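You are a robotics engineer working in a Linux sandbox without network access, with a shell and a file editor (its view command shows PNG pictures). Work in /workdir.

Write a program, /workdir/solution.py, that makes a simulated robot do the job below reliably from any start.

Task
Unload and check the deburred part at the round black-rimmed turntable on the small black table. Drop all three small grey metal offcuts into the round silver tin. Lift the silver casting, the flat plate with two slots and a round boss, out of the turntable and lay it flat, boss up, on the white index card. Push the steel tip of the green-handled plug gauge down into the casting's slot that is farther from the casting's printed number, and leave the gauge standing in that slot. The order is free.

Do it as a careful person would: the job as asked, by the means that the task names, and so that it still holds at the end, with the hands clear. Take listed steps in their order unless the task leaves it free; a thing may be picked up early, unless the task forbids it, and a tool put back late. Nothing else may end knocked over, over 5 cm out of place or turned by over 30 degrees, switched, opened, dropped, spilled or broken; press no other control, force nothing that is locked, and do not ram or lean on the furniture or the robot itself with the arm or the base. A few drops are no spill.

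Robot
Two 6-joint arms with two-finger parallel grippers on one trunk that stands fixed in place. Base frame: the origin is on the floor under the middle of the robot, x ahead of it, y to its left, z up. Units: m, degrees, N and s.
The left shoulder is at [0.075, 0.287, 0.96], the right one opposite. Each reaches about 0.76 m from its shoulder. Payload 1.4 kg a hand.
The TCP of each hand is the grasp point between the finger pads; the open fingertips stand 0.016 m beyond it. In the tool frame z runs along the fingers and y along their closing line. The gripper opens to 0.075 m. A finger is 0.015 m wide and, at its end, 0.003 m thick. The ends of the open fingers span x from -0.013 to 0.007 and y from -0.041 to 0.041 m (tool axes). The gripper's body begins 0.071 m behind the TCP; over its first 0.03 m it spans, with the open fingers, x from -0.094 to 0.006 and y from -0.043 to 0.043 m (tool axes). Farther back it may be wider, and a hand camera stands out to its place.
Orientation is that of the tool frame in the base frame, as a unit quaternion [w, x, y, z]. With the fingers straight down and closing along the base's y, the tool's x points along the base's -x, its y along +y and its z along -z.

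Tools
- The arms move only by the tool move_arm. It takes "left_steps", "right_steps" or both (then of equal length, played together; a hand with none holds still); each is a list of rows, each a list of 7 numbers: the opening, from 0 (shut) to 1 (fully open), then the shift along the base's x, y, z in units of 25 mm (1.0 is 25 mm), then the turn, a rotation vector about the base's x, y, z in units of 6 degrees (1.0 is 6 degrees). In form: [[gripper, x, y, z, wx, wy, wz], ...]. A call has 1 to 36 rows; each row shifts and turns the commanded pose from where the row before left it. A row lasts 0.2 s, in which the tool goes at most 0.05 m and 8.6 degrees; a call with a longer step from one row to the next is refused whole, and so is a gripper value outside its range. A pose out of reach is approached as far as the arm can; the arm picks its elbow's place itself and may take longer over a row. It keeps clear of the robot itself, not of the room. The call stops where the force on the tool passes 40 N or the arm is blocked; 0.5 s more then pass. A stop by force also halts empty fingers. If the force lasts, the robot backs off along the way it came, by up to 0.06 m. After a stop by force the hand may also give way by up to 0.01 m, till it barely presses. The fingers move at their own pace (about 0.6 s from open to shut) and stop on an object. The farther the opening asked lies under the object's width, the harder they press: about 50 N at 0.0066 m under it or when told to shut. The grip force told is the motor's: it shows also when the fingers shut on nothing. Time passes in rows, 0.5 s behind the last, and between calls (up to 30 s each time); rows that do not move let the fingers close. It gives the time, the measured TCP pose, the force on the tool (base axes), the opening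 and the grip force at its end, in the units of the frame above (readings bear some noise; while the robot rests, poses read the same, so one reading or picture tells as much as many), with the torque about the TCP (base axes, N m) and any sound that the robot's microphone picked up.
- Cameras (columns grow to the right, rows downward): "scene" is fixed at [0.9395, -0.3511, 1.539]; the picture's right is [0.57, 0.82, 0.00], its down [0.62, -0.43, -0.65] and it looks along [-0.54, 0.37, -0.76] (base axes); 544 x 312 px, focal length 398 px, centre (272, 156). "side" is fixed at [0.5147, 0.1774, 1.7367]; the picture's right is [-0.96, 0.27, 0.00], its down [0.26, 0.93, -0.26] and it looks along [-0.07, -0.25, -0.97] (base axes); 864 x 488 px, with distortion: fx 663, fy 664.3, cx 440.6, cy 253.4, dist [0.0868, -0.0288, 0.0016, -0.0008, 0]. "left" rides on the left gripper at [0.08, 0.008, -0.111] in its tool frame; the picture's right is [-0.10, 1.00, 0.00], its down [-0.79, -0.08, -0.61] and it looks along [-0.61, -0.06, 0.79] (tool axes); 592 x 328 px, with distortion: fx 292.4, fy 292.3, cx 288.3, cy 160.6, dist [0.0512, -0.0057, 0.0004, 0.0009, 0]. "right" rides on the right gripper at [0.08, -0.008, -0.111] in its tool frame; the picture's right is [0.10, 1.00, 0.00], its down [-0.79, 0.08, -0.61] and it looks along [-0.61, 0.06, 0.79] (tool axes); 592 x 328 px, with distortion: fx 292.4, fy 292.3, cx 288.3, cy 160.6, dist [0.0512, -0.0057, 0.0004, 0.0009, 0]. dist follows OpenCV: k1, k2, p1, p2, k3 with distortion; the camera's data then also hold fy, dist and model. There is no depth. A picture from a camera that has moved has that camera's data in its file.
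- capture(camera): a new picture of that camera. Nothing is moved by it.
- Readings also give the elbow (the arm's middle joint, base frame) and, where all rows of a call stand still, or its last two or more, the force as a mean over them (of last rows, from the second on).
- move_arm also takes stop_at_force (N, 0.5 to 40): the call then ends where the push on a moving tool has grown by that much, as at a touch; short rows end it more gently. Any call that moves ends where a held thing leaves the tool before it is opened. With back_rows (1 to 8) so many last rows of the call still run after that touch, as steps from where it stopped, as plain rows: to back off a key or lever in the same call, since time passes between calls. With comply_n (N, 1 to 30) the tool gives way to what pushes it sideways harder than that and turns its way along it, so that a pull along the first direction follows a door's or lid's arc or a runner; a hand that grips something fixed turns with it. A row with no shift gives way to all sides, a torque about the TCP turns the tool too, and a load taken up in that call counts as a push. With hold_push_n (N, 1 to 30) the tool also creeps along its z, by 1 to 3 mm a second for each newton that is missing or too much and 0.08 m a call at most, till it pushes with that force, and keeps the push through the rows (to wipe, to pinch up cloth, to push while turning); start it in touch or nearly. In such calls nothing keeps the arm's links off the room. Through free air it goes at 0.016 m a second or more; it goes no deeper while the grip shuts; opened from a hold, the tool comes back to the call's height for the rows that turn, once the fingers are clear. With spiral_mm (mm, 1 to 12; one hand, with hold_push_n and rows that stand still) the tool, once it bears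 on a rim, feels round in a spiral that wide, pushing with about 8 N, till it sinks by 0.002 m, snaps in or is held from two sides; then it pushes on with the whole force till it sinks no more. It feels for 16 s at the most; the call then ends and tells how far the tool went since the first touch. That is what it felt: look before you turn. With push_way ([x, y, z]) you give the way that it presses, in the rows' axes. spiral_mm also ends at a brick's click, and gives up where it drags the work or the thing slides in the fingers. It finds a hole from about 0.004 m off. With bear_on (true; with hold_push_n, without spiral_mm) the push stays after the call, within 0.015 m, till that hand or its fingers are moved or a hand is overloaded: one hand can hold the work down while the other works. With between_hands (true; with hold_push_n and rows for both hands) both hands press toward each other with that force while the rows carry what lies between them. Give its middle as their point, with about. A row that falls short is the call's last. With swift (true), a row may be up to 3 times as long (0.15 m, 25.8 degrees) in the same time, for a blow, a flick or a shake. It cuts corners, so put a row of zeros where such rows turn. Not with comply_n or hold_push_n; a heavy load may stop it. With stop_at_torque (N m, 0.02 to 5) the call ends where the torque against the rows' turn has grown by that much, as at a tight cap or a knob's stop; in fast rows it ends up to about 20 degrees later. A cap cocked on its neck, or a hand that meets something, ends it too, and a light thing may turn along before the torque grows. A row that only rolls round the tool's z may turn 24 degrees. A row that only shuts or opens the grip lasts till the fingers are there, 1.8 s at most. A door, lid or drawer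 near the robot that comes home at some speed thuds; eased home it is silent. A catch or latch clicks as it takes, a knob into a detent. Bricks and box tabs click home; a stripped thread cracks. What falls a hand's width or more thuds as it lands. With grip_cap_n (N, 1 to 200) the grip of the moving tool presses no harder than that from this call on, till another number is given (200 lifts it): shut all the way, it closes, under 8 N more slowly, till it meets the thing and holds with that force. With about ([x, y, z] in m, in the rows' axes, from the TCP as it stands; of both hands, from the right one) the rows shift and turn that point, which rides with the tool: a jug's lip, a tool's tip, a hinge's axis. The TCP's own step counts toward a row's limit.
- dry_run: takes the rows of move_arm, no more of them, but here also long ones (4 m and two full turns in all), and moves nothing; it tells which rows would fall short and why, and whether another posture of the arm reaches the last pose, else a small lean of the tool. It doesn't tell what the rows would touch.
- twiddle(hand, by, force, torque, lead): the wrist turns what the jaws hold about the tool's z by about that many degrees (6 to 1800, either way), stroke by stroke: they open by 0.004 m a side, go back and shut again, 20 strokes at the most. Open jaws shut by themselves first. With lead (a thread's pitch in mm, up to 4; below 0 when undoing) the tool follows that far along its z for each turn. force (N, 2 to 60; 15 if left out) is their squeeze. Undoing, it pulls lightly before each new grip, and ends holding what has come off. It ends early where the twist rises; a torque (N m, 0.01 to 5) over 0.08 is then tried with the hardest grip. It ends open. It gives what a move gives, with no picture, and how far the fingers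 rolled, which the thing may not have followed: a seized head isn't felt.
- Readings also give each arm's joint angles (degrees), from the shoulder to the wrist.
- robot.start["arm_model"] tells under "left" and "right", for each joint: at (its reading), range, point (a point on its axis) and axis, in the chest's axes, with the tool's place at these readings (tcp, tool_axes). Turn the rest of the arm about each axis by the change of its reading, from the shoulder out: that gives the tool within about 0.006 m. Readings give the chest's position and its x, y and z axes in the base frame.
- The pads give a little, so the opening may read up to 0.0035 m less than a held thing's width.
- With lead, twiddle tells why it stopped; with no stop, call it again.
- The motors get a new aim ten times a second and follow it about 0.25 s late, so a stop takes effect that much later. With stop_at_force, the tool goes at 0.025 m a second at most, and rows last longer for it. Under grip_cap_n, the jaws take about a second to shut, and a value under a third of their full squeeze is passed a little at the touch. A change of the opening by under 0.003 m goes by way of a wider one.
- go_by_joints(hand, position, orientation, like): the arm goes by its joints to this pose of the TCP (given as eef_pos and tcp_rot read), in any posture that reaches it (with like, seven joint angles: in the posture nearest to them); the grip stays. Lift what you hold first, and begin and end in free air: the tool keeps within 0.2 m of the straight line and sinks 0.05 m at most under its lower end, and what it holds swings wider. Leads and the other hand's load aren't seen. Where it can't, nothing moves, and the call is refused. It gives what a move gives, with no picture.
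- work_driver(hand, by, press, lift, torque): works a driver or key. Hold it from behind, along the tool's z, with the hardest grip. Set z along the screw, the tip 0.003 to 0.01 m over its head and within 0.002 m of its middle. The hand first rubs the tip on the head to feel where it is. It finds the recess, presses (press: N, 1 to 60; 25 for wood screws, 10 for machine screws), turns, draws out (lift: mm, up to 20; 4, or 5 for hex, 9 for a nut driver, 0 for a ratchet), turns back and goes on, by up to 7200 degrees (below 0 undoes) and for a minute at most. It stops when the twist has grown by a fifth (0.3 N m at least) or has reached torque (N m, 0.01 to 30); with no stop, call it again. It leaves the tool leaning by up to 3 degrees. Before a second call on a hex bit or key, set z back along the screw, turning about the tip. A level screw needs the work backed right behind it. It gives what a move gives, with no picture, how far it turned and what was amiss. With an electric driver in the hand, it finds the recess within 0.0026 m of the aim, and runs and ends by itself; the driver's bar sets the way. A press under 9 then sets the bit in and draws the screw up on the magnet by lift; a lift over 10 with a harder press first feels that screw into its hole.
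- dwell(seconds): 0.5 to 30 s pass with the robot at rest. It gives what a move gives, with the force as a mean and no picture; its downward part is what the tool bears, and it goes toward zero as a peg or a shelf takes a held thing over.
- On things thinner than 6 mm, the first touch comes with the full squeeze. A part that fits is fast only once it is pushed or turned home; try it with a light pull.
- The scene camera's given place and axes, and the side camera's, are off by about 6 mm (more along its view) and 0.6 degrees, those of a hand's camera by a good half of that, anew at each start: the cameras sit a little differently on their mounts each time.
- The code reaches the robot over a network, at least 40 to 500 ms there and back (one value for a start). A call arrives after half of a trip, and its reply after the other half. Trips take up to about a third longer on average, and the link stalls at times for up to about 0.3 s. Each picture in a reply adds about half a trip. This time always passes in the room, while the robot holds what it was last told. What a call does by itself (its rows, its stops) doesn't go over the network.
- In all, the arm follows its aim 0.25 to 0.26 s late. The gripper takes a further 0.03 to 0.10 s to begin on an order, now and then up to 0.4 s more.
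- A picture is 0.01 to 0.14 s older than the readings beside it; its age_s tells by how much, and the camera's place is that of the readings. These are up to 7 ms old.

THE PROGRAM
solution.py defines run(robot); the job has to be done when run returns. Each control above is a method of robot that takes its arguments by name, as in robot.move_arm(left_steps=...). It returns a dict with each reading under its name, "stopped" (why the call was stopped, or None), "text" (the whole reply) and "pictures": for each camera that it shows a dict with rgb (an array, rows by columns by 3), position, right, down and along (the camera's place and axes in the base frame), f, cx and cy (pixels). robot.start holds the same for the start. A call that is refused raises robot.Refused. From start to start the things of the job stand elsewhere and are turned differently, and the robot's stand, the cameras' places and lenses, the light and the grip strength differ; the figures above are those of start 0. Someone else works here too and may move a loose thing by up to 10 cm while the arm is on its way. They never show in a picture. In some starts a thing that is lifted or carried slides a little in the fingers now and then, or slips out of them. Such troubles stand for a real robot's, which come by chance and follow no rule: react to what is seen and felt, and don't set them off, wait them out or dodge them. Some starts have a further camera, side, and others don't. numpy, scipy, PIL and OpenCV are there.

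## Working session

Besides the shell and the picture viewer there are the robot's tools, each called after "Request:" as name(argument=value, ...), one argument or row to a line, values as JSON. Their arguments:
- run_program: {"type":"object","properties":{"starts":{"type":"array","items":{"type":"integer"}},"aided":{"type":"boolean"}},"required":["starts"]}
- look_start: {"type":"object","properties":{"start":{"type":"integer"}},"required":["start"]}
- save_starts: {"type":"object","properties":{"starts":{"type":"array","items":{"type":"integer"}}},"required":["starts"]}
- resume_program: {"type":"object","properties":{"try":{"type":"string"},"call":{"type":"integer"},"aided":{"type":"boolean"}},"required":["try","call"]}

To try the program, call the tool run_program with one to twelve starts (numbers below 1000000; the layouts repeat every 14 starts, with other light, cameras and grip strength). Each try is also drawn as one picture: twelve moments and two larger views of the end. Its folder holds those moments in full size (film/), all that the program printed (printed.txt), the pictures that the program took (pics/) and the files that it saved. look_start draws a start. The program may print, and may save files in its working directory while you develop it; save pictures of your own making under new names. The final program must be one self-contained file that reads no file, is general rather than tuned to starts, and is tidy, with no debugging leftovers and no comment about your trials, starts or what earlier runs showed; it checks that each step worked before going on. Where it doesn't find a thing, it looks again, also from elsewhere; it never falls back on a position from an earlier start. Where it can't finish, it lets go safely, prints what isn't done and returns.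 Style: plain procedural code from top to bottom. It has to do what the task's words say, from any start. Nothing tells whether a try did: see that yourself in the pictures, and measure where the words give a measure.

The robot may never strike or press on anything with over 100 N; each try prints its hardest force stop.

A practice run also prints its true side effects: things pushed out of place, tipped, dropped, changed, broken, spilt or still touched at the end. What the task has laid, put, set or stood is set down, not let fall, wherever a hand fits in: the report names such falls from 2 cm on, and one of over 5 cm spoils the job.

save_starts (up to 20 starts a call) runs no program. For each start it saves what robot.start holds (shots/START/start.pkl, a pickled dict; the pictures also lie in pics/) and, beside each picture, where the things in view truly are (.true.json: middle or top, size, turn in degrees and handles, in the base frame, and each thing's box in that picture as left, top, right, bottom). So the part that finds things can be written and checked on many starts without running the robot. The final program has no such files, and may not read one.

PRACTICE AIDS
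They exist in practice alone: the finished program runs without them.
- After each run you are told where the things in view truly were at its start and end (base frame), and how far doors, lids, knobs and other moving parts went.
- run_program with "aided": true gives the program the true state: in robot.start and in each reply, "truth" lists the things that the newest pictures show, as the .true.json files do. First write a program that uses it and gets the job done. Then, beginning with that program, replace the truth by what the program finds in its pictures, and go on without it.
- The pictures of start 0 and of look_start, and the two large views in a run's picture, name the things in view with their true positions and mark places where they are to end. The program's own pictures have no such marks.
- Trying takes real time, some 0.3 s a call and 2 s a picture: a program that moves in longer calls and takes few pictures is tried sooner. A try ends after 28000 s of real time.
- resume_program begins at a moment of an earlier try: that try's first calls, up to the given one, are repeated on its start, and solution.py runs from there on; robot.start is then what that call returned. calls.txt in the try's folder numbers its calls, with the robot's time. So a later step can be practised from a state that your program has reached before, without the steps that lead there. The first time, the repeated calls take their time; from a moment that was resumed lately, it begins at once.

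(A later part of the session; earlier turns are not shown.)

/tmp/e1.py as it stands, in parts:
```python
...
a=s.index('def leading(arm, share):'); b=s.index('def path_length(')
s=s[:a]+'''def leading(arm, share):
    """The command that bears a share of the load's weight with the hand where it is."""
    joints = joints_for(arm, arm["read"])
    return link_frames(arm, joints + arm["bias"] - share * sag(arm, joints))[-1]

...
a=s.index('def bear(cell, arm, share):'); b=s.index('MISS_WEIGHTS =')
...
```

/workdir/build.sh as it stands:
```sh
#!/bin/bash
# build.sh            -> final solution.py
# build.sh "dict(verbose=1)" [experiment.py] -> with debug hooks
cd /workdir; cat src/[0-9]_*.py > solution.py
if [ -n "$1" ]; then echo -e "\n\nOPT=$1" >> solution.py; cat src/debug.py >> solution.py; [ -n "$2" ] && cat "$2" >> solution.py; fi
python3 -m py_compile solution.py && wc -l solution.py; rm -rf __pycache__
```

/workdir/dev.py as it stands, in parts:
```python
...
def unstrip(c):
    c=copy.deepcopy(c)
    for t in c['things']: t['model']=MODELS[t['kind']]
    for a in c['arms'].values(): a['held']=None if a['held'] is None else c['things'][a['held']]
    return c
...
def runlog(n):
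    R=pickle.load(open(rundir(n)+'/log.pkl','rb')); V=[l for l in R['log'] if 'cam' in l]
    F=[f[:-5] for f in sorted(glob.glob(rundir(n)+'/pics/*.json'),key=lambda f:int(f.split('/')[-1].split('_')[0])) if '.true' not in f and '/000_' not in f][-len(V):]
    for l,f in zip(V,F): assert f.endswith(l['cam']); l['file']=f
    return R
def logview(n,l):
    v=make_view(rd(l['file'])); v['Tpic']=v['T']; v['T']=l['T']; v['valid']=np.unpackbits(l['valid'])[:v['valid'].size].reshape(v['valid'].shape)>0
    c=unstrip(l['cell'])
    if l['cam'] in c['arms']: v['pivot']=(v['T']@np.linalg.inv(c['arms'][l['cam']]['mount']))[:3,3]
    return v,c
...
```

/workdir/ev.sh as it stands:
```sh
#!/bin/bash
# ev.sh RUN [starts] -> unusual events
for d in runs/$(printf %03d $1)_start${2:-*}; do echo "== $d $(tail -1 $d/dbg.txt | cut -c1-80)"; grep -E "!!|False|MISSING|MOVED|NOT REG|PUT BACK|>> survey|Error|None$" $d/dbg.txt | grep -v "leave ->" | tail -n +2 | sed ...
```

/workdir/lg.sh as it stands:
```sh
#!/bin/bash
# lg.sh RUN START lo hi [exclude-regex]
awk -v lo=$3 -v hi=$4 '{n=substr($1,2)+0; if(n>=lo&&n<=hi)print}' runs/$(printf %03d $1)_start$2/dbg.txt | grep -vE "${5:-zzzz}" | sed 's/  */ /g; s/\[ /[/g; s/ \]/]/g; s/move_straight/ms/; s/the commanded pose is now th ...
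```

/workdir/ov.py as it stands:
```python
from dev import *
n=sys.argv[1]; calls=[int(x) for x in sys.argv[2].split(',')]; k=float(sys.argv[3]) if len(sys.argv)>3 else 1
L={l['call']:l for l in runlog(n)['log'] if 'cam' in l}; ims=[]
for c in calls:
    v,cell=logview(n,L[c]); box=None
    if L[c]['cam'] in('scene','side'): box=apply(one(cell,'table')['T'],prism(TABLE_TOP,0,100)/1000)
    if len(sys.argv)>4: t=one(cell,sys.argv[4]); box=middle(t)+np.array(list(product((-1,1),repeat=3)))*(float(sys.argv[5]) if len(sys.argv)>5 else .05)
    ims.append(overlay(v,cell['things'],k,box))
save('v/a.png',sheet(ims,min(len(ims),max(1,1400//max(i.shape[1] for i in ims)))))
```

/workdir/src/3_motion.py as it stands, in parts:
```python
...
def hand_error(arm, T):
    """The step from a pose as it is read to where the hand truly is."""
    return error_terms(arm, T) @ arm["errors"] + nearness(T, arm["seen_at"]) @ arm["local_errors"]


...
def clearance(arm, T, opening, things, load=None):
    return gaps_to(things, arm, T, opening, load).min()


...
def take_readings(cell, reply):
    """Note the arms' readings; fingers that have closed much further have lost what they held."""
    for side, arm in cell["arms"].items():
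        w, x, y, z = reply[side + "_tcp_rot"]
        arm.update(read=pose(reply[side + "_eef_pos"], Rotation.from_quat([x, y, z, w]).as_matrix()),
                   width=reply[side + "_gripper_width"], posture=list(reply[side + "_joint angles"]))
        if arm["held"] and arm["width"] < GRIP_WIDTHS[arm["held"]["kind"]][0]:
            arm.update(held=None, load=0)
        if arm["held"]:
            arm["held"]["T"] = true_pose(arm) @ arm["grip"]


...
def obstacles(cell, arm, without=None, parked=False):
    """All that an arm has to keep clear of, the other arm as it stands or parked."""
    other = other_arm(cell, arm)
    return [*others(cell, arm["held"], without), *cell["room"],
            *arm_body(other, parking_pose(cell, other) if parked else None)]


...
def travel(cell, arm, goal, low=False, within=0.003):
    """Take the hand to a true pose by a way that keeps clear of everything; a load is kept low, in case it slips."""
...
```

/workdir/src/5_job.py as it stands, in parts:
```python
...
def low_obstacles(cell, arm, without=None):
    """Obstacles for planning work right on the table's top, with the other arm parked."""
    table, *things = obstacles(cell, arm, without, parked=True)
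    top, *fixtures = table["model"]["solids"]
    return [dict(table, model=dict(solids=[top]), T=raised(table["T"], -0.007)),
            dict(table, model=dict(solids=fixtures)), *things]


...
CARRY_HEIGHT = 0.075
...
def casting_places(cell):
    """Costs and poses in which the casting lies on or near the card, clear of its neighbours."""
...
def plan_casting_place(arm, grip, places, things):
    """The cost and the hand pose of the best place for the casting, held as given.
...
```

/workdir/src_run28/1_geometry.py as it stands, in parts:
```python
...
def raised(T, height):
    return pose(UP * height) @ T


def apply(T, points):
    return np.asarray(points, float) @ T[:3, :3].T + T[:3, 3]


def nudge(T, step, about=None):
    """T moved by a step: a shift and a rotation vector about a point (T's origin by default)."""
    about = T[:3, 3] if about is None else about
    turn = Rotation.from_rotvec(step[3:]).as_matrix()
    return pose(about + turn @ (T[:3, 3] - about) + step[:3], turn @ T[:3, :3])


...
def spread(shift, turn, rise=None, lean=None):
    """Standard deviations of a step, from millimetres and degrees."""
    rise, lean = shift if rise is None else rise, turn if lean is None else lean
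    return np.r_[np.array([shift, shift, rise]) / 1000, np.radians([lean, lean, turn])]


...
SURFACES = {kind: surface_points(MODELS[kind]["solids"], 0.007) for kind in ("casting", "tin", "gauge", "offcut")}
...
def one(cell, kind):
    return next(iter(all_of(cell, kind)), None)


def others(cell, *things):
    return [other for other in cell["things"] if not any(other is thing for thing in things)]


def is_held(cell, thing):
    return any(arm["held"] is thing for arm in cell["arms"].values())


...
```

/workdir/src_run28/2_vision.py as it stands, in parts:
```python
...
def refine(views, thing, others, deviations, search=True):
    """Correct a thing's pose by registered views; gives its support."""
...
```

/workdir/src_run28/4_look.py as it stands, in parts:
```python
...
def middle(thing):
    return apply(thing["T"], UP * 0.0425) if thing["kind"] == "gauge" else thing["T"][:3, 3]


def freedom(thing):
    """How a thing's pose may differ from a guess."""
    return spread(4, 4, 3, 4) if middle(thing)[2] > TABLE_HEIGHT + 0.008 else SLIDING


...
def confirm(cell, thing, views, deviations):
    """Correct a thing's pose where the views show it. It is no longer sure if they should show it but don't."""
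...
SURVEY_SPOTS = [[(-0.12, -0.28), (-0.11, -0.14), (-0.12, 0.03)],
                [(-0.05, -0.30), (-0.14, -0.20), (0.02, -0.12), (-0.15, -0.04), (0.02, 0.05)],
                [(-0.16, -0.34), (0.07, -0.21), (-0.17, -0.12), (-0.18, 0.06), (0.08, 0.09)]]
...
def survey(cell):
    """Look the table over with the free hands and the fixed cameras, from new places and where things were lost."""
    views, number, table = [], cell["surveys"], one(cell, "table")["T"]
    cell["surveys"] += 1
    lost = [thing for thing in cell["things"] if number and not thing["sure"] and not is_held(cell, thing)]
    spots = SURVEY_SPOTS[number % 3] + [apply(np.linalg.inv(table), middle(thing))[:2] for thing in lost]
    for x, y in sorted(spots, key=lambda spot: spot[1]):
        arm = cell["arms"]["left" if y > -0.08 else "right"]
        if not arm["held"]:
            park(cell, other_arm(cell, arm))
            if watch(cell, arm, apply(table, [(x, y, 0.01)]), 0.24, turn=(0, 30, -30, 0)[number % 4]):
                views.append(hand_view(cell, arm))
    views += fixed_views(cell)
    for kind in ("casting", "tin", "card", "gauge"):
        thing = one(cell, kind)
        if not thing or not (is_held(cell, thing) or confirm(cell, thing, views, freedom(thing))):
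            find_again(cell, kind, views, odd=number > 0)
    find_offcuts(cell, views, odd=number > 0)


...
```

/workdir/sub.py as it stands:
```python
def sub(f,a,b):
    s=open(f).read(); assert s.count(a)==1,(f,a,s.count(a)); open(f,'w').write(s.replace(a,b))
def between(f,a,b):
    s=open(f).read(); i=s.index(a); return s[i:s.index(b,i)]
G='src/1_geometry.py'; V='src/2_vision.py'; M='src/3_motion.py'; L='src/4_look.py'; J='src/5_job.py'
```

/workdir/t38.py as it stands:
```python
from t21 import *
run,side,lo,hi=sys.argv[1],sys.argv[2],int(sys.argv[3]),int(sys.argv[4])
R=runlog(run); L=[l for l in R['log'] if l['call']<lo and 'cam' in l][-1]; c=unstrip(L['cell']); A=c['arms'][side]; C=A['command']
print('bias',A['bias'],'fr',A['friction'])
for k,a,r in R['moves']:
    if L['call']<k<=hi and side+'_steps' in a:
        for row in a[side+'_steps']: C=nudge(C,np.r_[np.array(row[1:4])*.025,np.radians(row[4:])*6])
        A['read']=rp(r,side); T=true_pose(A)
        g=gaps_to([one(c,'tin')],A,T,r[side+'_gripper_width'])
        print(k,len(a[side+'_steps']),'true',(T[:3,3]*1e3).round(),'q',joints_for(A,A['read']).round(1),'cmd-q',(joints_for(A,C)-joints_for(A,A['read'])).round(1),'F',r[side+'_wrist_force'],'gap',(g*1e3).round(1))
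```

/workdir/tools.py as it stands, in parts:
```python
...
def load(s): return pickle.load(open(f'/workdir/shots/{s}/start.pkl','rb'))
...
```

```bash
cd /workdir && cat > /tmp/e.py <<'EOF'
from sub import *
sub(M,'''            arm.update(held=None, load=0)
        if arm["held"]:''','''            arm["held"]["fallen"] = True
            arm.update(held=None, load=0)
        if arm["held"]:''')
sub(L,'''        if not thing or not (is_held(cell, thing) or confirm(cell, thing, views, freedom(thing))):
''','''        lost = not thing or thing.pop("fallen", False)
        if lost or not (is_held(cell, thing) or confirm(cell, thing, views, freedom(thing))):
''')
sub(L,'''    lost = [thing for thing in cell["things"] if number and not thing["sure"] and not is_held(cell, thing)]
    spots = SURVEY_SPOTS[number % 3] + [apply(np.linalg.inv(table), middle(thing))[:2] for thing in lost]
''','''    unsure = [thing for thing in cell["things"] if number and not thing["sure"] and not is_held(cell, thing)]
    spots = SURVEY_SPOTS[number % 3] + [apply(np.linalg.inv(table), middle(thing))[:2] for thing in unsure]
''')
EOF
PYTHONPATH=. python3 /tmp/e.py; ./lg.sh 29 91011 44 90 "plan_watch|travel" | cut -c1-170; python3 ov.py 29:91011 50,53 3 offcut 0.04 2>&1 | tail -1
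```

```text
[45] ms right True n 1 to [484. -55. 844.] miss [1.7 -0. -0.6] [0.1 -0.4 0.] F [2.6 2.3 -1.6] w 23.7
[45] left 1
[45] plan_offcut_grasp 0.6s ['right', '[505. -226. 758.] az 48 lean 0 side 0', 0.034, '200']
[48] view right e [-5.6 3.2 -0.3] [1.4 -2.3 -1.3] d [-0.6 1.3 -0.9] [0. -0.3 0.1] tab 0.70/380 tin 0.83/64 car 1.02/70 gau 0.65/59 off 0.64/38
[50] confirm offcut 0.61/31 
[51] ms right True n 1 to [505. -227. 777.] miss [2.2 0. 2.6] [0.2 -0.4 0.1] F [-1.4 -0.2 1.1] w 33.8
[52] view right e [-5.7 3.2 -0.3] [1.4 -2.3 -1.4] d [-0.6 -0. 0.1] [0. -0. -0.1] tab 0.66/264 tin 0.55/9 car 0.99/47 gau 0.58/88 off 0.54/44
[52] confirm offcut 0.65/44 
[55] ms right True n 3 to [504. -226. 757.] miss [-0.2 -0.5 -0.7] [-0.2 -0. 0.1] F [2.1 1.4 1.] w 33.8
[55] approach -> True
[58] ms right True n 1 to [512. -230. 817.] miss [0.4 3.1 -3.9] [0.9 0.1 0.1] F [3.1 -0.2 -2.3] w 33.9
[58] take offcut False w 33.9 F [3.1 -0.2 -2.3]
[58] >> survey
[61] view right e [-5.5 2. 2.1] [1. -2.3 -1.1] d [-0. 0.9 0.1] [-0.3 -0. 0.] tab 0.61/400 cas 0.70/44 tin 0.86/86 car 1.02/75 gau 0.68/21 off -0.00/32
[63] view right e [-4.9 2. -1.] [1.2 -2.5 -1.5] d [0.6 -1.1 -0.6] [-0. -0.1 -0.2] tab 0.66/410 tin 0.76/62 car 1.03/85 gau 0.69/61 off -0.00/26
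[65] view right e [-5.1 1.4 -0.1] [1.4 -2.2 -1.5] d [0.2 -0.9 -0.5] [-0.1 -0.1 -0.1] tab 0.63/428 cas 0.68/51 tin 0.80/90 car 1.03/82 gau 0.27/6 off 0.10/34
[67] view right e [-7.2 0.7 3.9] [1.8 -1.9 -1.1] d [-0.6 -1. -1.] [0. -0.3 -0.1] tab 0.56/520 cas 0.79/165 tin 0.83/66 car 0.99/37
[71] view left e [-4.9 0.6 -0.4] [1.3 -0.8 0.3] d [-0.4 1.2 0.6] [0. -0. 0.1] tab 0.71/416 cas 0.86/155 tin 0.85/180 car 0.98/57 gau 0.60/34 off -0.00/30
[73] view left e [-6.3 -2. -1.4] [1.2 -0.4 0.3] d [-0.1 -1.4 -0.8] [-0.2 0. -0.3] tab 0.67/330 cas 0.85/287 tin 0.55/24 car 0.98/40
[75] confirm casting 0.83/982 
[75] confirm tin 0.84/648 
[75] confirm card 1.05/474 
[75] confirm gauge 0.67/182 
[75] survey
[75] . table [649. 31. 740.] sure 0.00 
[75] . casting [648. 29. 818.] sure 0.87 
[75] . tin [493. -53. 765.] sure 0.79 
[75] . card [584. -159. 740.] sure 1.02 
[75] . gauge [518. -286. 747.] sure 0.61 
[75] . offcut [489. -163. 744.] sure 0.73 
[75] plan_offcut_grasp 1.8s ['right', '[488. -164. 758.] az 52 lean 8 side 0', 0.034, '200']
[79] view right e [-5.9 2.1 0.3] [1.5 -2.3 -1.5] d [-0.4 -0.1 -0.] [0. -0.2 -0.1] tab 0.61/337 tin 0.78/83 car 1.05/86 off 0.57/32
[81] confirm offcut 0.57/32 
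[82] ms right True n 1 to [487. -165. 778.] miss [-2.2 -0.9 0.4] [-0.2 0.6 0.2] F [-1.2 -1. 1.4] w 33.9
[83] view right e [-6.1 2.7 0.8] [1.6 -2.3 -1.5] d [-0.1 -0.1 0.3] [0. 0. -0.] tab 0.66/286 tin 0.60/43 car 1.05/82 off 0.44/43
[83] confirm offcut 0.47/43 
[85] ms right True n 2 to [488. -164. 758.] miss [-0.1 -0.1 -1.4] [-0.1 -0.5 0.3] F [-2.1 -0.9 2.] w 33.9
[85] approach -> True
[86] take offcut True w 12.0 F [1.3 -0.1 3.3]
[87] ms right True n 1 to [485. -167. 817.] miss [-0.7 -0.8 -5.7] [-0.1 0.2 -0.1] F [0.1 0.7 -1.8] w 11.9
[87] plan_drop 5.3s ['[502. -52. 786.] az 5 lean 40 side 0', 0.054, '[0. 0. 0.]']
[89] view right e [-8.4 2.8 5.1] [2.4 -1.9 -0.7] d [-0.5 -0.2 0.8] [0.1 -0.2 0.1] tab 0.60/447 cas 0.76/108 tin 0.92/166 car 1.02/78 off 0.45/18
[89] confirm tin 0.91/168 
[90] ms right True n 1 to [502. -52. 786.] miss [-0.4 1.7 0.7] [0. 0. -0.] F [-0.8 -1.3 1.5] w 11.9
KeyError: 53
```

```bash
cd /workdir && cat > t41.py <<'EOF'
from dev import *
import dev
for d in ['runs/028_start19','runs/028_start30','runs/028_start29','runs/029_start181920','runs/029_start41','runs/029_start37','runs/029_start39']:
    R=pickle.load(open(d+'/log.pkl','rb')); c=unstrip([l for l in R['log'] if l.get('mark')=='set_down_casting'][0]['cell']); arm=[a for a in c['arms'].values() if a['held']][0]
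    plan=plan_casting_place(arm,arm['grip'],casting_places(c),low_obstacles(c,arm))[1]; got=[]
    dev.follow=lambda cell,arm,path,pace,learn=True: got.append(path) or False
    t=time.time(); travel(c,arm,raised(*plan,CARRY_HEIGHT),low=True); t=time.time()-t
    P=[nudge(T,hand_error(arm,T)) for T in [arm['read']]+got[0]]; th=obstacles(c,arm)
    print(d[5:],'%.1fs'%t,'low',[round(apply(T@arm['grip'],SURFACES['casting'])[:,2].min()*1e3-740) for T in P[::2]],'gap',[round(clearance(arm,T,.04,th,arm['held'])*1e3) for T in P[::2]])
EOF
python3 t41.py
```

```text
028_start19 0.6s low [82, 74, 75, 75, 76, 76, 77] gap [24, 16, 18, 19, 19, 20, 19]
028_start30 3.1s low [75, 73, 70, 69, 69, 70, 72, 75] gap [17, 15, 14, 13, 13, 14, 16, 10]
028_start29 0.6s low [75, 75, 75, 76, 76, 76, 76, 77] gap [17, 17, 19, 20, 20, 20, 20, 19]
029_start181920 0.6s low [74, 73, 73, 73, 73, 73, 73, 73, 77] gap [16, 15, 17, 17, 18, 18, 17, 16, 23]
029_start41 1.3s low [77, 77, 82, 87, 87, 87, 81, 77] gap [19, 19, 17, 16, 16, 16, 18, 24]
029_start37 0.5s low [76, 73, 74, 74, 75, 76, 76, 77] gap [18, 15, 17, 18, 19, 19, 19, 17]
029_start39 0.6s low [81, 76, 77, 77, 77, 77, 77, 77] gap [23, 19, 20, 20, 19, 19, 19, 19]
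```

```bash
cd /workdir && ./build.sh "dict(verbose=1,noside=1)"; rm -rf src_run28; cp -r src src_run30
```

```text
2104 solution.py
```

Request:
run_program(
  starts=[181920,32,13,42,43,45,48,49,51,52,54,55],
)

```text
start 181920: the program ran to its end; ended at 411 s after 210 calls; force stops 0; side effects: none; picture: runs/030_start181920/film.png
truly, at the start (base frame, m): sprue offcut middle [0.46, -0.194, 0.744], turned -73.0 degrees; offcut tin middle [0.463, -0.018, 0.765], turned -135.0 degrees; sprue offcut middle [0.475, -0.133, 0.744], turned 76.0 degrees; sprue offcut middle [0.484, 0.12, 0.744], turned 103.0 degrees; finished casting middle [0.619, 0.065, 0.819], turned -135.0 degrees; index card middle [0.54, -0.134, 0.741], turned -85.0 degrees; plug gauge middle [0.488, -0.251, 0.747], turned -85.0 degrees; deburred slot top [0.623, 0.098, 0.797], turned -135.0 degrees; black turntable middle [0.62, 0.066, 0.763], turned to -0.0 degrees (shut 0.0, open 360.0)
truly, at the end (base frame, m): sprue offcut middle [0.478, 0.002, 0.751], turned 47.0 degrees; offcut tin middle [0.463, -0.018, 0.765], turned -135.0 degrees; sprue offcut middle [0.447, -0.01, 0.751], turned 26.0 degrees; sprue offcut middle [0.467, -0.017, 0.748], turned 158.0 degrees; finished casting middle [0.54, -0.133, 0.765], turned -100.0 degrees; index card middle [0.54, -0.133, 0.741], turned -84.0 degrees; plug gauge middle [0.524, -0.105, 0.785], turned 115.0 degrees; deburred slot top [0.525, -0.105, 0.742], turned -100.0 degrees; black turntable middle [0.62, 0.066, 0.763], turned to 0.0 degrees (shut 0.0, open 360.0)
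truly, parts that move: black turntable turns from 0 (shut) to 360 (open) degrees: -0 at the start, -0 to -0 on the way, 0 at the end
Done: the offcuts are in the tin, the casting is on the card, the gauge stands in its slot.

start 32: the program ran to its end; ended at 519 s after 250 calls; force stops 0; side effects: none; picture: runs/030_start32/film.png
truly, at the start (base frame, m): sprue offcut middle [0.46, -0.194, 0.744], turned -73.0 degrees; offcut tin middle [0.463, -0.018, 0.765], turned -135.0 degrees; sprue offcut middle [0.475, -0.133, 0.744], turned 76.0 degrees; sprue offcut middle [0.484, 0.12, 0.744], turned 103.0 degrees; finished casting middle [0.619, 0.065, 0.819], turned -135.0 degrees; index card middle [0.54, -0.134, 0.741], turned -85.0 degrees; plug gauge middle [0.488, -0.251, 0.747], turned -85.0 degrees; deburred slot top [0.623, 0.098, 0.797], turned -135.0 degrees; black turntable middle [0.62, 0.066, 0.763], turned to -0.0 degrees (shut 0.0, open 360.0)
truly, at the end (base frame, m): sprue offcut middle [0.482, -0.002, 0.748], turned -166.0 degrees; offcut tin middle [0.463, -0.018, 0.765], turned -135.0 degrees; sprue offcut middle [0.452, -0.024, 0.751], turned -15.0 degrees; sprue offcut middle [0.467, -0.014, 0.748], turned 143.0 degrees; finished casting middle [0.542, -0.134, 0.765], turned -106.0 degrees; index card middle [0.54, -0.133, 0.741], turned -85.0 degrees; plug gauge middle [0.53, -0.105, 0.785], turned 118.0 degrees; deburred slot top [0.53, -0.105, 0.742], turned -106.0 degrees; black turntable middle [0.62, 0.066, 0.763], turned to 0.0 degrees (shut 0.0, open 360.0)
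truly, parts that move: black turntable turns from 0 (shut) to 360 (open) degrees: -0 at the start, -0 to -0 on the way, 0 at the end; console emergency stop button slides from 0 (shut) to 6 (open) mm: 0 at the start, 0 to 0 on the way, 0 at the end
Done: the offcuts are in the tin, the casting is on the card, the gauge stands in its slot.

start 13: the program ran to its end; ended at 552 s after 269 calls; force stops 0; side effects: none; picture: runs/030_start13/film.png
truly, at the start (base frame, m): sprue offcut middle [0.544, -0.191, 0.744], turned -135.0 degrees; offcut tin middle [0.534, -0.018, 0.765], turned -135.0 degrees; sprue offcut middle [0.531, -0.147, 0.744], turned -103.0 degrees; sprue offcut middle [0.584, 0.128, 0.744], turned 129.0 degrees; finished casting middle [0.69, 0.065, 0.819], turned -135.0 degrees; index card middle [0.636, -0.117, 0.741], turned 115.0 degrees; plug gauge middle [0.559, -0.251, 0.747], turned -85.0 degrees; deburred slot top [0.694, 0.098, 0.797], turned -135.0 degrees
truly, at the end (base frame, m): sprue offcut middle [0.526, 0.008, 0.75], turned 178.0 degrees; offcut tin middle [0.533, -0.016, 0.765], turned -135.0 degrees; sprue offcut middle [0.556, -0.011, 0.748], turned 166.0 degrees; sprue offcut middle [0.526, -0.013, 0.748], turned 109.0 degrees; finished casting middle [0.644, -0.129, 0.765], turned -79.0 degrees; index card middle [0.637, -0.117, 0.741], turned 116.0 degrees; plug gauge middle [0.62, -0.11, 0.785], turned 110.0 degrees; deburred slot top [0.62, -0.109, 0.742], turned -79.0 degrees
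truly, parts that move: black turntable turns from 0 (shut) to 360 (open) degrees: -0 at the start, -0 to -0 on the way, 0 at the end
Done: the offcuts are in the tin, the casting is on the card, the gauge stands in its slot.

start 42: the program ran to its end; ended at 458 s after 227 calls; force stops 0; side effects: none; picture: runs/030_start42/film.png
truly, at the start (base frame, m): sprue offcut middle [0.509, -0.227, 0.744], turned -135.0 degrees; offcut tin middle [0.499, -0.053, 0.765], turned -135.0 degrees; sprue offcut middle [0.512, -0.181, 0.744], turned -115.0 degrees; sprue offcut middle [0.507, 0.11, 0.744], turned 6.0 degrees; finished casting middle [0.654, 0.03, 0.819], turned -135.0 degrees; index card middle [0.575, -0.169, 0.741], turned -85.0 degrees; plug gauge middle [0.523, -0.286, 0.747], turned -85.0 degrees; deburred slot top [0.659, 0.062, 0.797], turned -135.0 degrees; black turntable middle [0.656, 0.03, 0.763], turned to -0.0 degrees (shut 0.0, open 360.0)
truly, at the end (base frame, m): sprue offcut middle [0.524, -0.051, 0.748], turned 179.0 degrees; offcut tin middle [0.499, -0.053, 0.765], turned -135.0 degrees; sprue offcut middle [0.481, -0.062, 0.751], turned 109.0 degrees; sprue offcut middle [0.5, -0.055, 0.748], turned -73.0 degrees; finished casting middle [0.573, -0.17, 0.765], turned -111.0 degrees; index card middle [0.575, -0.169, 0.741], turned -85.0 degrees; plug gauge middle [0.563, -0.141, 0.785], turned 108.0 degrees; deburred slot top [0.564, -0.14, 0.742], turned -111.0 degrees
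truly, parts that move: black turntable turns from 0 (shut) to 360 (open) degrees: -0 at the start, -0 to -0 on the way, -0 at the end
Done: the offcuts are in the tin, the casting is on the card, the gauge stands in its slot.

start 43: the program ran to its end; ended at 545 s after 264 calls; force stops 0; side effects: none; picture: runs/030_start43/film.png
truly, at the start (base frame, m): sprue offcut middle [0.534, -0.11, 0.744], turned 133.0 degrees; offcut tin middle [0.534, 0.053, 0.765], turned -135.0 degrees; sprue offcut middle [0.522, -0.042, 0.744], turned 114.0 degrees; sprue offcut middle [0.558, 0.197, 0.744], turned -105.0 degrees; finished casting middle [0.69, 0.136, 0.819], turned -135.0 degrees; index card middle [0.624, -0.061, 0.741], turned 63.0 degrees; plug gauge middle [0.559, -0.18, 0.747], turned -85.0 degrees; deburred slot top [0.694, 0.168, 0.797], turned -135.0 degrees
truly, at the end (base frame, m): sprue offcut middle [0.522, 0.047, 0.748], turned 139.0 degrees; offcut tin middle [0.534, 0.053, 0.765], turned -135.0 degrees; sprue offcut middle [0.554, 0.07, 0.748], turned -69.0 degrees; sprue offcut middle [0.538, 0.054, 0.748], turned -38.0 degrees; finished casting middle [0.618, -0.064, 0.765], turned -99.0 degrees; index card middle [0.624, -0.061, 0.741], turned 63.0 degrees; plug gauge middle [0.603, -0.033, 0.785], turned 116.0 degrees; deburred slot top [0.602, -0.036, 0.742], turned -99.0 degrees
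truly, parts that move: black turntable turns from 0 (shut) to 360 (open) degrees: -0 at the start, -0 to -0 on the way, -0 at the end; console emergency stop button slides from 0 (shut) to 6 (open) mm: 0 at the start, 0 to 0 on the way, 0 at the end
Done: the offcuts are in the tin, the casting is on the card, the gauge stands in its slot.

start 45: the program ran to its end; ended at 644 s after 286 calls; force stops 0; side effects: none; picture: runs/030_start45/film.png
truly, at the start (base frame, m): sprue offcut middle [0.465, -0.104, 0.744], turned 121.0 degrees; offcut tin middle [0.463, 0.053, 0.765], turned -135.0 degrees; sprue offcut middle [0.522, 0.011, 0.744], turned 132.0 degrees; sprue offcut middle [0.532, 0.206, 0.744], turned 116.0 degrees; finished casting middle [0.619, 0.136, 0.819], turned -135.0 degrees; index card middle [0.54, -0.063, 0.741], turned -85.0 degrees; plug gauge middle [0.488, -0.18, 0.747], turned -85.0 degrees; deburred slot top [0.623, 0.168, 0.797], turned -135.0 degrees; black turntable middle [0.62, 0.136, 0.763], turned to -0.0 degrees (shut 0.0, open 360.0)
truly, at the end (base frame, m): sprue offcut middle [0.48, 0.073, 0.748], turned -111.0 degrees; offcut tin middle [0.463, 0.053, 0.765], turned -135.0 degrees; sprue offcut middle [0.439, 0.052, 0.748], turned 12.0 degrees; sprue offcut middle [0.462, 0.053, 0.748], turned 137.0 degrees; finished casting middle [0.541, -0.062, 0.765], turned -106.0 degrees; index card middle [0.539, -0.063, 0.741], turned -85.0 degrees; plug gauge middle [0.528, -0.033, 0.785], turned -120.0 degrees; deburred slot top [0.528, -0.032, 0.742], turned -106.0 degrees; black turntable middle [0.62, 0.136, 0.763], turned to 0.0 degrees (shut 0.0, open 360.0)
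truly, parts that move: black turntable turns from 0 (shut) to 360 (open) degrees: -0 at the start, -0 to -0 on the way, 0 at the end
Done: the offcuts are in the tin, the casting is on the card, the gauge stands in its slot.

start 48: the program ran to its end; ended at 479 s after 227 calls; force stops 0; side effects: none; picture: runs/030_start48/film.png
truly, at the start (base frame, m): sprue offcut middle [0.544, -0.191, 0.744], turned -135.0 degrees; offcut tin middle [0.534, -0.018, 0.765], turned -135.0 degrees; sprue offcut middle [0.541, -0.147, 0.744], turned 29.0 degrees; sprue offcut middle [0.542, 0.105, 0.744], turned 92.0 degrees; finished casting middle [0.69, 0.065, 0.819], turned -135.0 degrees; index card middle [0.61, -0.134, 0.741], turned -85.0 degrees; plug gauge middle [0.559, -0.251, 0.747], turned -85.0 degrees; deburred slot top [0.694, 0.098, 0.797], turned -135.0 degrees
truly, at the end (base frame, m): sprue offcut middle [0.556, -0.026, 0.751], turned -39.0 degrees; offcut tin middle [0.534, -0.018, 0.765], turned -135.0 degrees; sprue offcut middle [0.501, -0.014, 0.754], turned 87.0 degrees; sprue offcut middle [0.533, -0.017, 0.748], turned 139.0 degrees; finished casting middle [0.61, -0.133, 0.765], turned -113.0 degrees; index card middle [0.61, -0.133, 0.741], turned -85.0 degrees; plug gauge middle [0.603, -0.098, 0.785], turned 109.0 degrees; deburred slot top [0.601, -0.102, 0.742], turned -113.0 degrees
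truly, parts that move: black turntable turns from 0 (shut) to 360 (open) degrees: -0 at the start, -0 to -0 on the way, 0 at the end
Done: the offcuts are in the tin, the casting is on the card, the gauge stands in its slot.

start 49: the program ran to its end; ended at 476 s after 208 calls; force stops 0; side effects: none; picture: runs/030_start49/film.png
truly, at the start (base frame, m): sprue offcut middle [0.53, -0.113, 0.744], turned 150.0 degrees; offcut tin middle [0.534, 0.053, 0.765], turned -135.0 degrees; sprue offcut middle [0.544, -0.054, 0.744], turned -15.0 degrees; sprue offcut middle [0.589, 0.2, 0.744], turned -77.0 degrees; finished casting middle [0.69, 0.136, 0.819], turned -135.0 degrees; index card middle [0.61, -0.063, 0.741], turned -85.0 degrees; plug gauge middle [0.559, -0.18, 0.747], turned -85.0 degrees; deburred slot top [0.694, 0.168, 0.797], turned -135.0 degrees
truly, at the end (base frame, m): sprue offcut middle [0.524, 0.036, 0.752], turned -151.0 degrees; offcut tin middle [0.534, 0.053, 0.765], turned -135.0 degrees; sprue offcut middle [0.541, 0.056, 0.756], turned 40.0 degrees; sprue offcut middle [0.539, 0.049, 0.748], turned 172.0 degrees; finished casting middle [0.612, -0.062, 0.765], turned -105.0 degrees; index card middle [0.61, -0.063, 0.741], turned -85.0 degrees; plug gauge middle [0.6, -0.03, 0.785], turned 118.0 degrees; deburred slot top [0.599, -0.033, 0.742], turned -105.0 degrees
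truly, parts that move: black turntable turns from 0 (shut) to 360 (open) degrees: -0 at the start, -0 to -0 on the way, 0 at the end
Done: the offcuts are in the tin, the casting is on the card, the gauge stands in its slot.

start 51: the program ran to its end; ended at 584 s after 283 calls; force stops 0; side effects: none; picture: runs/030_start51/film.png
truly, at the start (base frame, m): sprue offcut middle [0.468, -0.102, 0.744], turned 135.0 degrees; offcut tin middle [0.428, 0.018, 0.765], turned -135.0 degrees; sprue offcut middle [0.521, -0.154, 0.744], turned 71.0 degrees; sprue offcut middle [0.413, 0.126, 0.744], turned 2.0 degrees; finished casting middle [0.584, 0.1, 0.819], turned -135.0 degrees; index card middle [0.531, -0.064, 0.741], turned -61.0 degrees; plug gauge middle [0.453, -0.216, 0.747], turned -85.0 degrees; deburred slot top [0.588, 0.133, 0.797], turned -135.0 degrees; black turntable middle [0.585, 0.101, 0.763], turned to -0.0 degrees (shut 0.0, open 360.0)
truly, at the end (base frame, m): sprue offcut middle [0.405, 0.017, 0.748], turned 177.0 degrees; offcut tin middle [0.428, 0.018, 0.765], turned -135.0 degrees; sprue offcut middle [0.444, 0.036, 0.748], turned 55.0 degrees; sprue offcut middle [0.429, 0.011, 0.748], turned -71.0 degrees; finished casting middle [0.526, -0.083, 0.765], turned -90.0 degrees; index card middle [0.531, -0.064, 0.741], turned -61.0 degrees; plug gauge middle [0.505, -0.06, 0.785], turned 118.0 degrees; deburred slot top [0.506, -0.058, 0.742], turned -90.0 degrees; black turntable middle [0.585, 0.101, 0.763], turned to -0.0 degrees (shut 0.0, open 360.0)
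truly, parts that move: black turntable turns from 0 (shut) to 360 (open) degrees: -0 at the start, -0 to -0 on the way, -0 at the end; console emergency stop button slides from 0 (shut) to 6 (open) mm: 0 at the start, 0 to 0 on the way, 0 at the end
Done: the offcuts are in the tin, the casting is on the card, the gauge stands in its slot.

start 52: the program ran to its end; ended at 419 s after 208 calls; force stops 0; side effects: none; picture: runs/030_start52/film.png
truly, at the start (base frame, m): sprue offcut middle [0.491, -0.082, 0.744], turned 38.0 degrees; offcut tin middle [0.498, 0.088, 0.765], turned -135.0 degrees; sprue offcut middle [0.519, -0.011, 0.744], turned 43.0 degrees; sprue offcut middle [0.465, 0.224, 0.744], turned 157.0 degrees; finished casting middle [0.654, 0.171, 0.819], turned -135.0 degrees; index card middle [0.575, -0.027, 0.741], turned -85.0 degrees; plug gauge middle [0.523, -0.145, 0.747], turned -85.0 degrees; deburred slot top [0.659, 0.204, 0.797], turned -135.0 degrees
truly, at the end (base frame, m): sprue offcut middle [0.494, 0.059, 0.75], turned -29.0 degrees; offcut tin middle [0.498, 0.088, 0.765], turned -135.0 degrees; sprue offcut middle [0.524, 0.107, 0.751], turned -46.0 degrees; sprue offcut middle [0.499, 0.086, 0.748], turned -137.0 degrees; finished casting middle [0.579, -0.026, 0.765], turned -101.0 degrees; index card middle [0.575, -0.027, 0.741], turned -85.0 degrees; plug gauge middle [0.564, -0.001, 0.785], turned 121.0 degrees; deburred slot top [0.564, 0.002, 0.742], turned -101.0 degrees; console emergency stop button middle [0.389, 0.601, 1.13], slid to 0.0 (shut 0.0, open 0.006)
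truly, parts that move: console emergency stop button slides from 0 (shut) to 6 (open) mm: 0 at the start, 0 to 0 on the way, 0 at the end; black turntable turns from 0 (shut) to 360 (open) degrees: -0 at the start, -0 to -0 on the way, -0 at the end
Done: the offcuts are in the tin, the casting is on the card, the gauge stands in its slot.

start 54: the program ran to its end; ended at 423 s after 196 calls; force stops 0; side effects: none; picture: runs/030_start54/film.png
truly, at the start (base frame, m): sprue offcut middle [0.473, -0.191, 0.744], turned -135.0 degrees; offcut tin middle [0.463, -0.018, 0.765], turned -135.0 degrees; sprue offcut middle [0.458, -0.142, 0.744], turned -37.0 degrees; sprue offcut middle [0.496, 0.121, 0.744], turned 68.0 degrees; finished casting middle [0.619, 0.065, 0.819], turned -135.0 degrees; index card middle [0.561, -0.123, 0.741], turned 109.0 degrees; plug gauge middle [0.488, -0.251, 0.747], turned -85.0 degrees; deburred slot top [0.623, 0.098, 0.797], turned -135.0 degrees; black turntable middle [0.62, 0.066, 0.763], turned to -0.0 degrees (shut 0.0, open 360.0)
truly, at the end (base frame, m): sprue offcut middle [0.463, -0.045, 0.752], turned -135.0 degrees; offcut tin middle [0.463, -0.018, 0.765], turned -135.0 degrees; sprue offcut middle [0.448, -0.025, 0.748], turned 4.0 degrees; sprue offcut middle [0.466, -0.024, 0.748], turned -68.0 degrees; finished casting middle [0.546, -0.124, 0.765], turned -95.0 degrees; index card middle [0.562, -0.123, 0.741], turned 109.0 degrees; plug gauge middle [0.528, -0.094, 0.785], turned 116.0 degrees; deburred slot top [0.528, -0.097, 0.742], turned -95.0 degrees; black turntable middle [0.62, 0.066, 0.763], turned to 0.0 degrees (shut 0.0, open 360.0)
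truly, parts that move: black turntable turns from 0 (shut) to 360 (open) degrees: -0 at the start, -0 to -0 on the way, 0 at the end
Done: the offcuts are in the tin, the casting is on the card, the gauge stands in its slot.

start 55: the program ran to its end; ended at 677 s after 286 calls; force stops 0; side effects: none; picture: runs/030_start55/film.png
truly, at the start (base frame, m): sprue offcut middle [0.544, -0.191, 0.744], turned -135.0 degrees; offcut tin middle [0.534, -0.018, 0.765], turned -135.0 degrees; sprue offcut middle [0.531, -0.147, 0.744], turned -103.0 degrees; sprue offcut middle [0.584, 0.128, 0.744], turned 129.0 degrees; finished casting middle [0.69, 0.065, 0.819], turned -135.0 degrees; index card middle [0.636, -0.117, 0.741], turned 115.0 degrees; plug gauge middle [0.559, -0.251, 0.747], turned -85.0 degrees; deburred slot top [0.694, 0.098, 0.797], turned -135.0 degrees
truly, at the end (base frame, m): sprue offcut middle [0.545, -0.004, 0.754], turned -53.0 degrees; offcut tin middle [0.531, -0.019, 0.765], turned -132.0 degrees; sprue offcut middle [0.558, -0.031, 0.748], turned 81.0 degrees; sprue offcut middle [0.528, -0.019, 0.748], turned 146.0 degrees; finished casting middle [0.643, -0.128, 0.765], turned -81.0 degrees; index card middle [0.637, -0.117, 0.741], turned 116.0 degrees; plug gauge middle [0.619, -0.108, 0.785], turned 107.0 degrees; deburred slot top [0.619, -0.107, 0.742], turned -81.0 degrees
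truly, parts that move: black turntable turns from 0 (shut) to 360 (open) degrees: -0 at the start, -0 to -0 on the way, -0 at the end
Done: the offcuts are in the tin, the casting is on the card, the gauge stands in its slot.
```

```bash
cd /workdir; N=10 ./ev.sh 30
```

```text
== runs/030_start13 [269]  clock 552s real 1257s cpu 174s
== runs/030_start181920 [210]  clock 410s real 1005s cpu 154s
== runs/030_start32 [250]  clock 519s real 1240s cpu 194s
[48] MISSING offcut 0.00/47 
[49] approach -> False
[49] take offcut False w 33.8 F [-0.2 0.3 -1.5]
[49] >> survey
== runs/030_start42 [227]  clock 458s real 1128s cpu 163s
== runs/030_start43 [264]  clock 544s real 1226s cpu 197s
[95] !! stopped (left hand): the held thing left the tool; the commanded pose is now the measured one
[96] travel left False n 5 to [ 609. -102. 852.] miss [ 48.9 106.5 49.3] [ 0.2 -11.1 -22. ] F [-4.4 2.6 1. ] w 0.1
[96] >> survey
== runs/030_start45 [286]  clock 644s real 1415s cpu 226s
[148] MISSING gauge -0.01/94 
[148] MOVED
[148] approach -> False
[148] take gauge False w 28.7 F [-2. -1.4 0.7]
[188] !! stopped in row 9 (right hand): the held thing left the tool; the commanded pose is now the measured one
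[189] travel right False n 2 to [504. -42. 858.] miss [ 19.4 -147.4 -16.5] [ 26.3 78.4 -55.7] F [ 6.3 -0.1 0.6] w 0.0
[189] bring_gauge -> False
[189] >> survey
== runs/030_start48 [227]  clock 479s real 1132s cpu 172s
[32] MISSING offcut -0.01/47 
[33] approach -> False
[33] take offcut False w 33.6 F [ 0.3 0.1 -2.8]
[48] >> survey
== runs/030_start49 [208]  clock 475s real 1067s cpu 147s
[94] view left e [-1.5 -4.9 11.5] [-2.3 -2.6 1. ] d [0. 0. 0.] [0. 0. 0.] NOT REGISTERED tab 0.18/49 cas 0.78/433
== runs/030_start51 [283]  clock 584s real 1340s cpu 212s
[28] MISSING tin 0.02/10 
[28] find_again tin False 
[28] MOVED
[28] approach -> False
[28] take offcut False w 33.4 F [-1.7 -0.8 1.2]
[28] >> survey
== runs/030_start52 [208]  clock 418s real 1023s cpu 143s
== runs/030_start54 [196]  clock 422s real 1041s cpu 164s
[97] view left e [ 0.4 13.2 -14.8] [2.9 3.5 0.5] d [0. 0. 0.] [0. 0. 0.] NOT REGISTERED tab 0.27/129 cas 0.79/474 car 0.12/44 gau 0.36/65
== runs/030_start55 [286]  clock 676s real 1415s cpu 206s
[33] MISSING offcut 0.02/38 
[34] approach -> False
[34] take offcut False w 33.8 F [ 4.2 0.8 -1.7]
[52] >> survey
```

```bash
cd /workdir && cat > t42.py <<'EOF'
from dev import *
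for n in sys.argv[1:]:
    R=runlog(n); print(n); last=None
    for l in R['log']:
        if l.get('cam') in('left','right'):
            v,c=logview(n,l); t=one(c,'tin')
            if not t: continue
            tr=dict(t); val,cnt=refine([v],tr,others(c,t),spread(4,.01,.2),search=False)
            if cnt>70 and val>.5: print(l['call'],l['cam'][0],(apply(np.linalg.inv(one(c,'table')['T']),tr['T'][:3,3])[:2]*1e3).round(1),end=' | ')
    print()
EOF
python3 t42.py 30:55 30:13; ./lg.sh 30 51 20 30 | cut -c1-170
```

```text
30:55
3 r [-155.6  -82.6] | 5 r [-155.   -82.5] | 8 l [-155.2  -82.9] | 12 l [-155.3  -82.7] | 15 l [-155.8  -85.2] | 22 l [-155.5  -82.5] | 37 r [-156.6  -83.4] | 49 r [-156.4  -82.8] | 55 r [-158.7  -83.2] | 59 r [-158.4  -83.5] | 61 r [-159.   -84.7] | 65 l [-158.4  -83.7] | 82 r [-158.5  -83.9] | 119 r [-160.3  -89.3] | 167 l [-158.6  -84. ] | 178 l [-158.6  -83.9] | 189 l [-159.   -83.5] | 192 l [-159.1  -83.5] | 197 l [-158.8  -84.5] | 200 l [-157.4  -84.3] | 245 l [-159.  -85.] | 246 r [-157.9  -83.7] | 250 l [-159.  -85.] | 251 r [-158.   -83.8] | 255 l [-159.  -85.] | 256 r [-159.4  -83.8] | 260 l [-158.9  -84.9] | 261 r [-158.1  -84.5] | 264 l [-159.  -85.] | 265 r [-159.6  -83.7] | 268 l [-159.   -84.8] | 269 r [-159.1  -83.1] | 272 l [-159.1  -84.9] | 273 r [-158.3  -84.9] | 276 l [-159.   -84.8] | 277 r [-157.5  -84.4] | 281 l [-159.1  -85. ] | 
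30:13
3 r [-155.4  -82.6] | 5 r [-155.4  -82.4] | 8 l [-155.2  -82.9] | 12 l [-156.3  -83.4] | 15 l [-156.5  -84.8] | 20 l [-155.5  -82.8] | 27 r [-156.2  -81.8] | 38 r [-155.6  -82.8] | 52 r [-156.  -83.] | 86 r [-156.4  -84.9] | 137 l [-157.1  -83.1] | 145 l [-156.7  -83. ] | 157 l [-156.5  -82.9] | 160 l [-156.5  -83. ] | 217 l [-156.1  -83.1] | 218 r [-155.6  -82. ] | 221 l [-156.   -83.1] | 222 r [-156.3  -83.2] | 228 l [-156.1  -83.1] | 229 r [-155.2  -82.3] | 233 l [-156.1  -83.1] | 234 r [-156.3  -83.5] | 243 l [-156.2  -83. ] | 244 r [-158.1  -84.6] | 247 l [-156.3  -83.3] | 248 r [-156.2  -82. ] | 251 l [-156.3  -83.3] | 252 r [-157.2  -81.8] | 255 l [-156.3  -83.2] | 256 r [-155.6  -82.4] | 259 l [-156.2  -83.5] | 260 r [-155.5  -82.5] | 264 l [-156.3  -83.5] | 
[20] view left e [-0.7 -5.1 0.2] [2. -1.7 -0.8] d [0.6 0.2 0.8] [0.4 -0.1 0.2] tab 0.65/372 cas 0.87/281 tin 0.85/231 car 0.88/36 gau 0.72/56 off 0.50/21 off 0.30/20 off 
[20] confirm tin 0.87/230 
[21] ms left True n 1 to [422. 14. 775.] miss [0.1 -1.1 0.2] [0.3 -0.2 -0.6] F [-0.8 1.5 1.8] w 12.2
[23] ms left True n 1 to [422. 14. 843.] miss [0.6 0. -0.3] [-0.3 -0. 0.1] F [0.3 -0.8 -2.6] w 24.1
[23] left 2
[23] plan_offcut_grasp 2.1s ['right', '[465. -108. 758.] az -44 lean 0 side 0', 0.034, '200']
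[24] travel left True n 1 to [270. 226. 980.] miss [1.4 1. 2.6] [-0.1 -0.8 -0.5] F [0.4 -0.8 -0.9] w 24.1
[25] travel right True n 1 to [465. -108. 817.] miss [0.3 -0.3 1.1] [0.1 -0.2 0.2] F [-5.9 -2.6 0.] w 74.9
[27] view right e [-2.5 -5.5 -1.1] [-1. -2. 0.5] d [-0.6 -1.3 1.] [-0.1 -0.2 0.1] tab 0.67/404 cas 0.80/35 tin 0.02/10 car 1.03/116 gau 0.74/68 off 0.60/30 off 0.57/37
[28] MISSING tin 0.02/10 
[28] find_again tin False 
[28] MOVED
[28] . table [582. 96. 740.] sure 0.00 
[28] . casting [580. 94. 819.] sure 0.82 
[28] . tin [425. 12. 765.] UNSURE 0.75 
[28] . card [528. -70. 740.] sure 0.98 
[28] . gauge [449. -220. 747.] sure 0.63 
[28] . offcut [517. -159. 744.] sure 0.77 
[28] . offcut [465. -108. 744.] sure 0.75 
[28] approach -> False
[28] take offcut False w 33.4 F [-1.7 -0.8 1.2]
[28] >> survey
[28] plan_watch 0.1s ['[517. -218. 854.] az 42 lean 8 side 0']
[29] travel right True n 1 to [517. -218. 854.] miss [0.8 -1.1 -1.4] [-0.2 0.3 -0.5] F [-6.7 -1. -0.7] w 33.4
```

```bash
cd /workdir && ./lg.sh 30 55 44 56 "plan_watch" | cut -c1-170;  python3 t38.py 30:55 right 50 53; python3 t38.py 30:55 right 38 41;  ./lg.sh 30 55 34 42 "plan_watch" | cut -c1-170
```

```text
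[45] ms right True n 4 to [539. -204. 758.] miss [0.5 -0.1 -0.6] [0.1 -0.2 -0.1] F [-3.2 -1.4 2.4] w 33.6
[45] approach -> True
[46] take offcut True w 11.8 F [-1.6 -0.4 1.8]
[47] ms right True n 1 to [538. -206. 817.] miss [5.9 1.2 3.4] [0.6 -1.3 -0.1] F [9.2 2.5 -1.7] w 11.8
[47] plan_drop 9.3s ['[527. -30. 782.] az 30 lean 24 side 0', 0.061, '[0. 0. 0.]']
[48] travel right True n 1 to [527. -30. 843.] miss [2.2 0.7 -1.2] [0.6 -0.2 0.5] F [0.6 0.1 0.3] w 11.8
[49] view right e [-3.6 -16.5 -1.7] [1. 2.1 -1.] d [-0.9 0.1 -0.2] [-0.5 0.3 0.2] tab 0.61/444 cas 0.60/68 tin 0.68/186 car 1.03/72 off -0.00/21
[49] confirm tin 0.92/179 
[50] ms right True n 1 to [525. -31. 782.] miss [1.2 2. 3.] [0.1 -0.8 -0.2] F [3.6 0.4 0.4] w 11.8
[52] ms right True n 1 to [525. -31. 843.] miss [4.5 0.9 3.9] [0.5 -1.4 -0.6] F [-0.8 0.2 -1.8] w 23.9
[52] left 1
[52] >> survey
[53] travel right True n 1 to [592. -281. 847.] miss [4.2 1. 3.1] [0.2 -1.4 -0.4] F [3.1 0.5 1.8] w 23.9
[55] view right e [-4.6 -11. -0.8] [2.4 0.8 -0.9] d [0.4 2.8 1.3] [0.1 -0.4 0.2] tab 0.60/416 cas 0.56/44 tin 0.84/99 car 1.03/81 gau 0.53/19 off -0.01/32
[56] travel right True n 1 to [511. -181. 859.] miss [0.3 0.2 0.] [-0.2 0.4 -0.3] F [0.8 -0.7 0.3] w 75.1
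bias [-0.03 -0.3  -0.38 -0.35  0.12  0.36] fr [0.26 0.95 0.55 0.09 0.39 0.39]
50 10 true [526. -29. 785.] q [32.2 58.4 49.1 46.6  2.6  0.3] cmd-q [ 0.   1.1 -0.2  0.2  0.1  0.4] F [3.6, 0.4, 0.4] gap [16.4]
51 1 true [526. -30. 782.] q [32.2 58.8 49.  46.6  2.7  0.5] cmd-q [-0.   0.7 -0.   0.2 -0.   0.2] F [-0.9, 0.5, 1.4] gap [10.3]
52 8 true [529. -31. 847.] q [31.9 54.  43.2 56.1  2.6  0.4] cmd-q [-0.2 -0.6 -1.5  1.2 -0.7 -0.4] F [-0.8, 0.2, -1.8] gap [41.1]
53 13 true [ 597. -280.  850.] q [  2.6  53.8  42.1  61.4 -11.  -32.1] cmd-q [-0.4  1.3 -1.7  1.4 -0.3 -0.5] F [3.1, 0.5, 1.8] gap [50.]
bias [-0.13 -0.04  0.13  0.05  0.1   0.01] fr [0.19 1.12 0.47 0.55 0.19 0.41]
39 6 true [ 536. -205.  774.] q [ 14.7  63.   40.9  69.2  -2.4 -34.7] cmd-q [ 0.   0.9 -0.1 -0.  -0.  -0.1] F [0.1, 0.2, 2.3] gap [50.]
40 3 true [ 536. -206.  777.] q [ 14.8  63.6  39.2  70.9  -1.9 -34.3] cmd-q [-0.   0.4  0.2 -0.3 -0.   0.3] F [-7.4, -2.2, 0.0] gap [50.]
[34] ms right True n 1 to [526. -158. 814.] miss [-2.9 -2.1 -4.9] [-0.3 0.9 -0.1] F [4.2 0.8 -1.7] w 33.8
[34] approach -> False
[34] take offcut False w 33.8 F [4.2 0.8 -1.7]
[34] plan_offcut_grasp 0.5s ['right', '[540. -204. 758.] az 47 lean 8 side 0', 0.034, '200']
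[36] travel right True n 2 to [537. -207. 818.] miss [-0.5 -1.4 -1.5] [-0. 0.4 -0.3] F [-3.8 -0.9 -1.4] w 33.8
[37] view right e [-4.8 -12.8 -1.4] [1.9 1.2 -1.6] d [-0.4 2.4 -0.] [-0.2 -0.1 0.1] tab 0.65/417 tin 0.70/75 car 1.02/54 gau 0.51/65 off -0.00/37 off 0.54/32
[38] confirm offcut 0.55/32 
[40] ms right True n 2 to [538. -205. 778.] miss [-2.3 -1. -1.7] [-0.6 0.9 -0.1] F [-7.4 -2.2 0.] w 33.8
[41] view right e [-5.2 -13.3 -0.7] [2. 1.1 -1.7] d [-0.1 -0.4 0.7] [0. -0.1 -0.1] tab 0.67/265 tin 0.04/11 car 0.99/36 gau 0.60/95 off -0.01/25 off 0.45/37
[41] confirm offcut 0.49/37 
```

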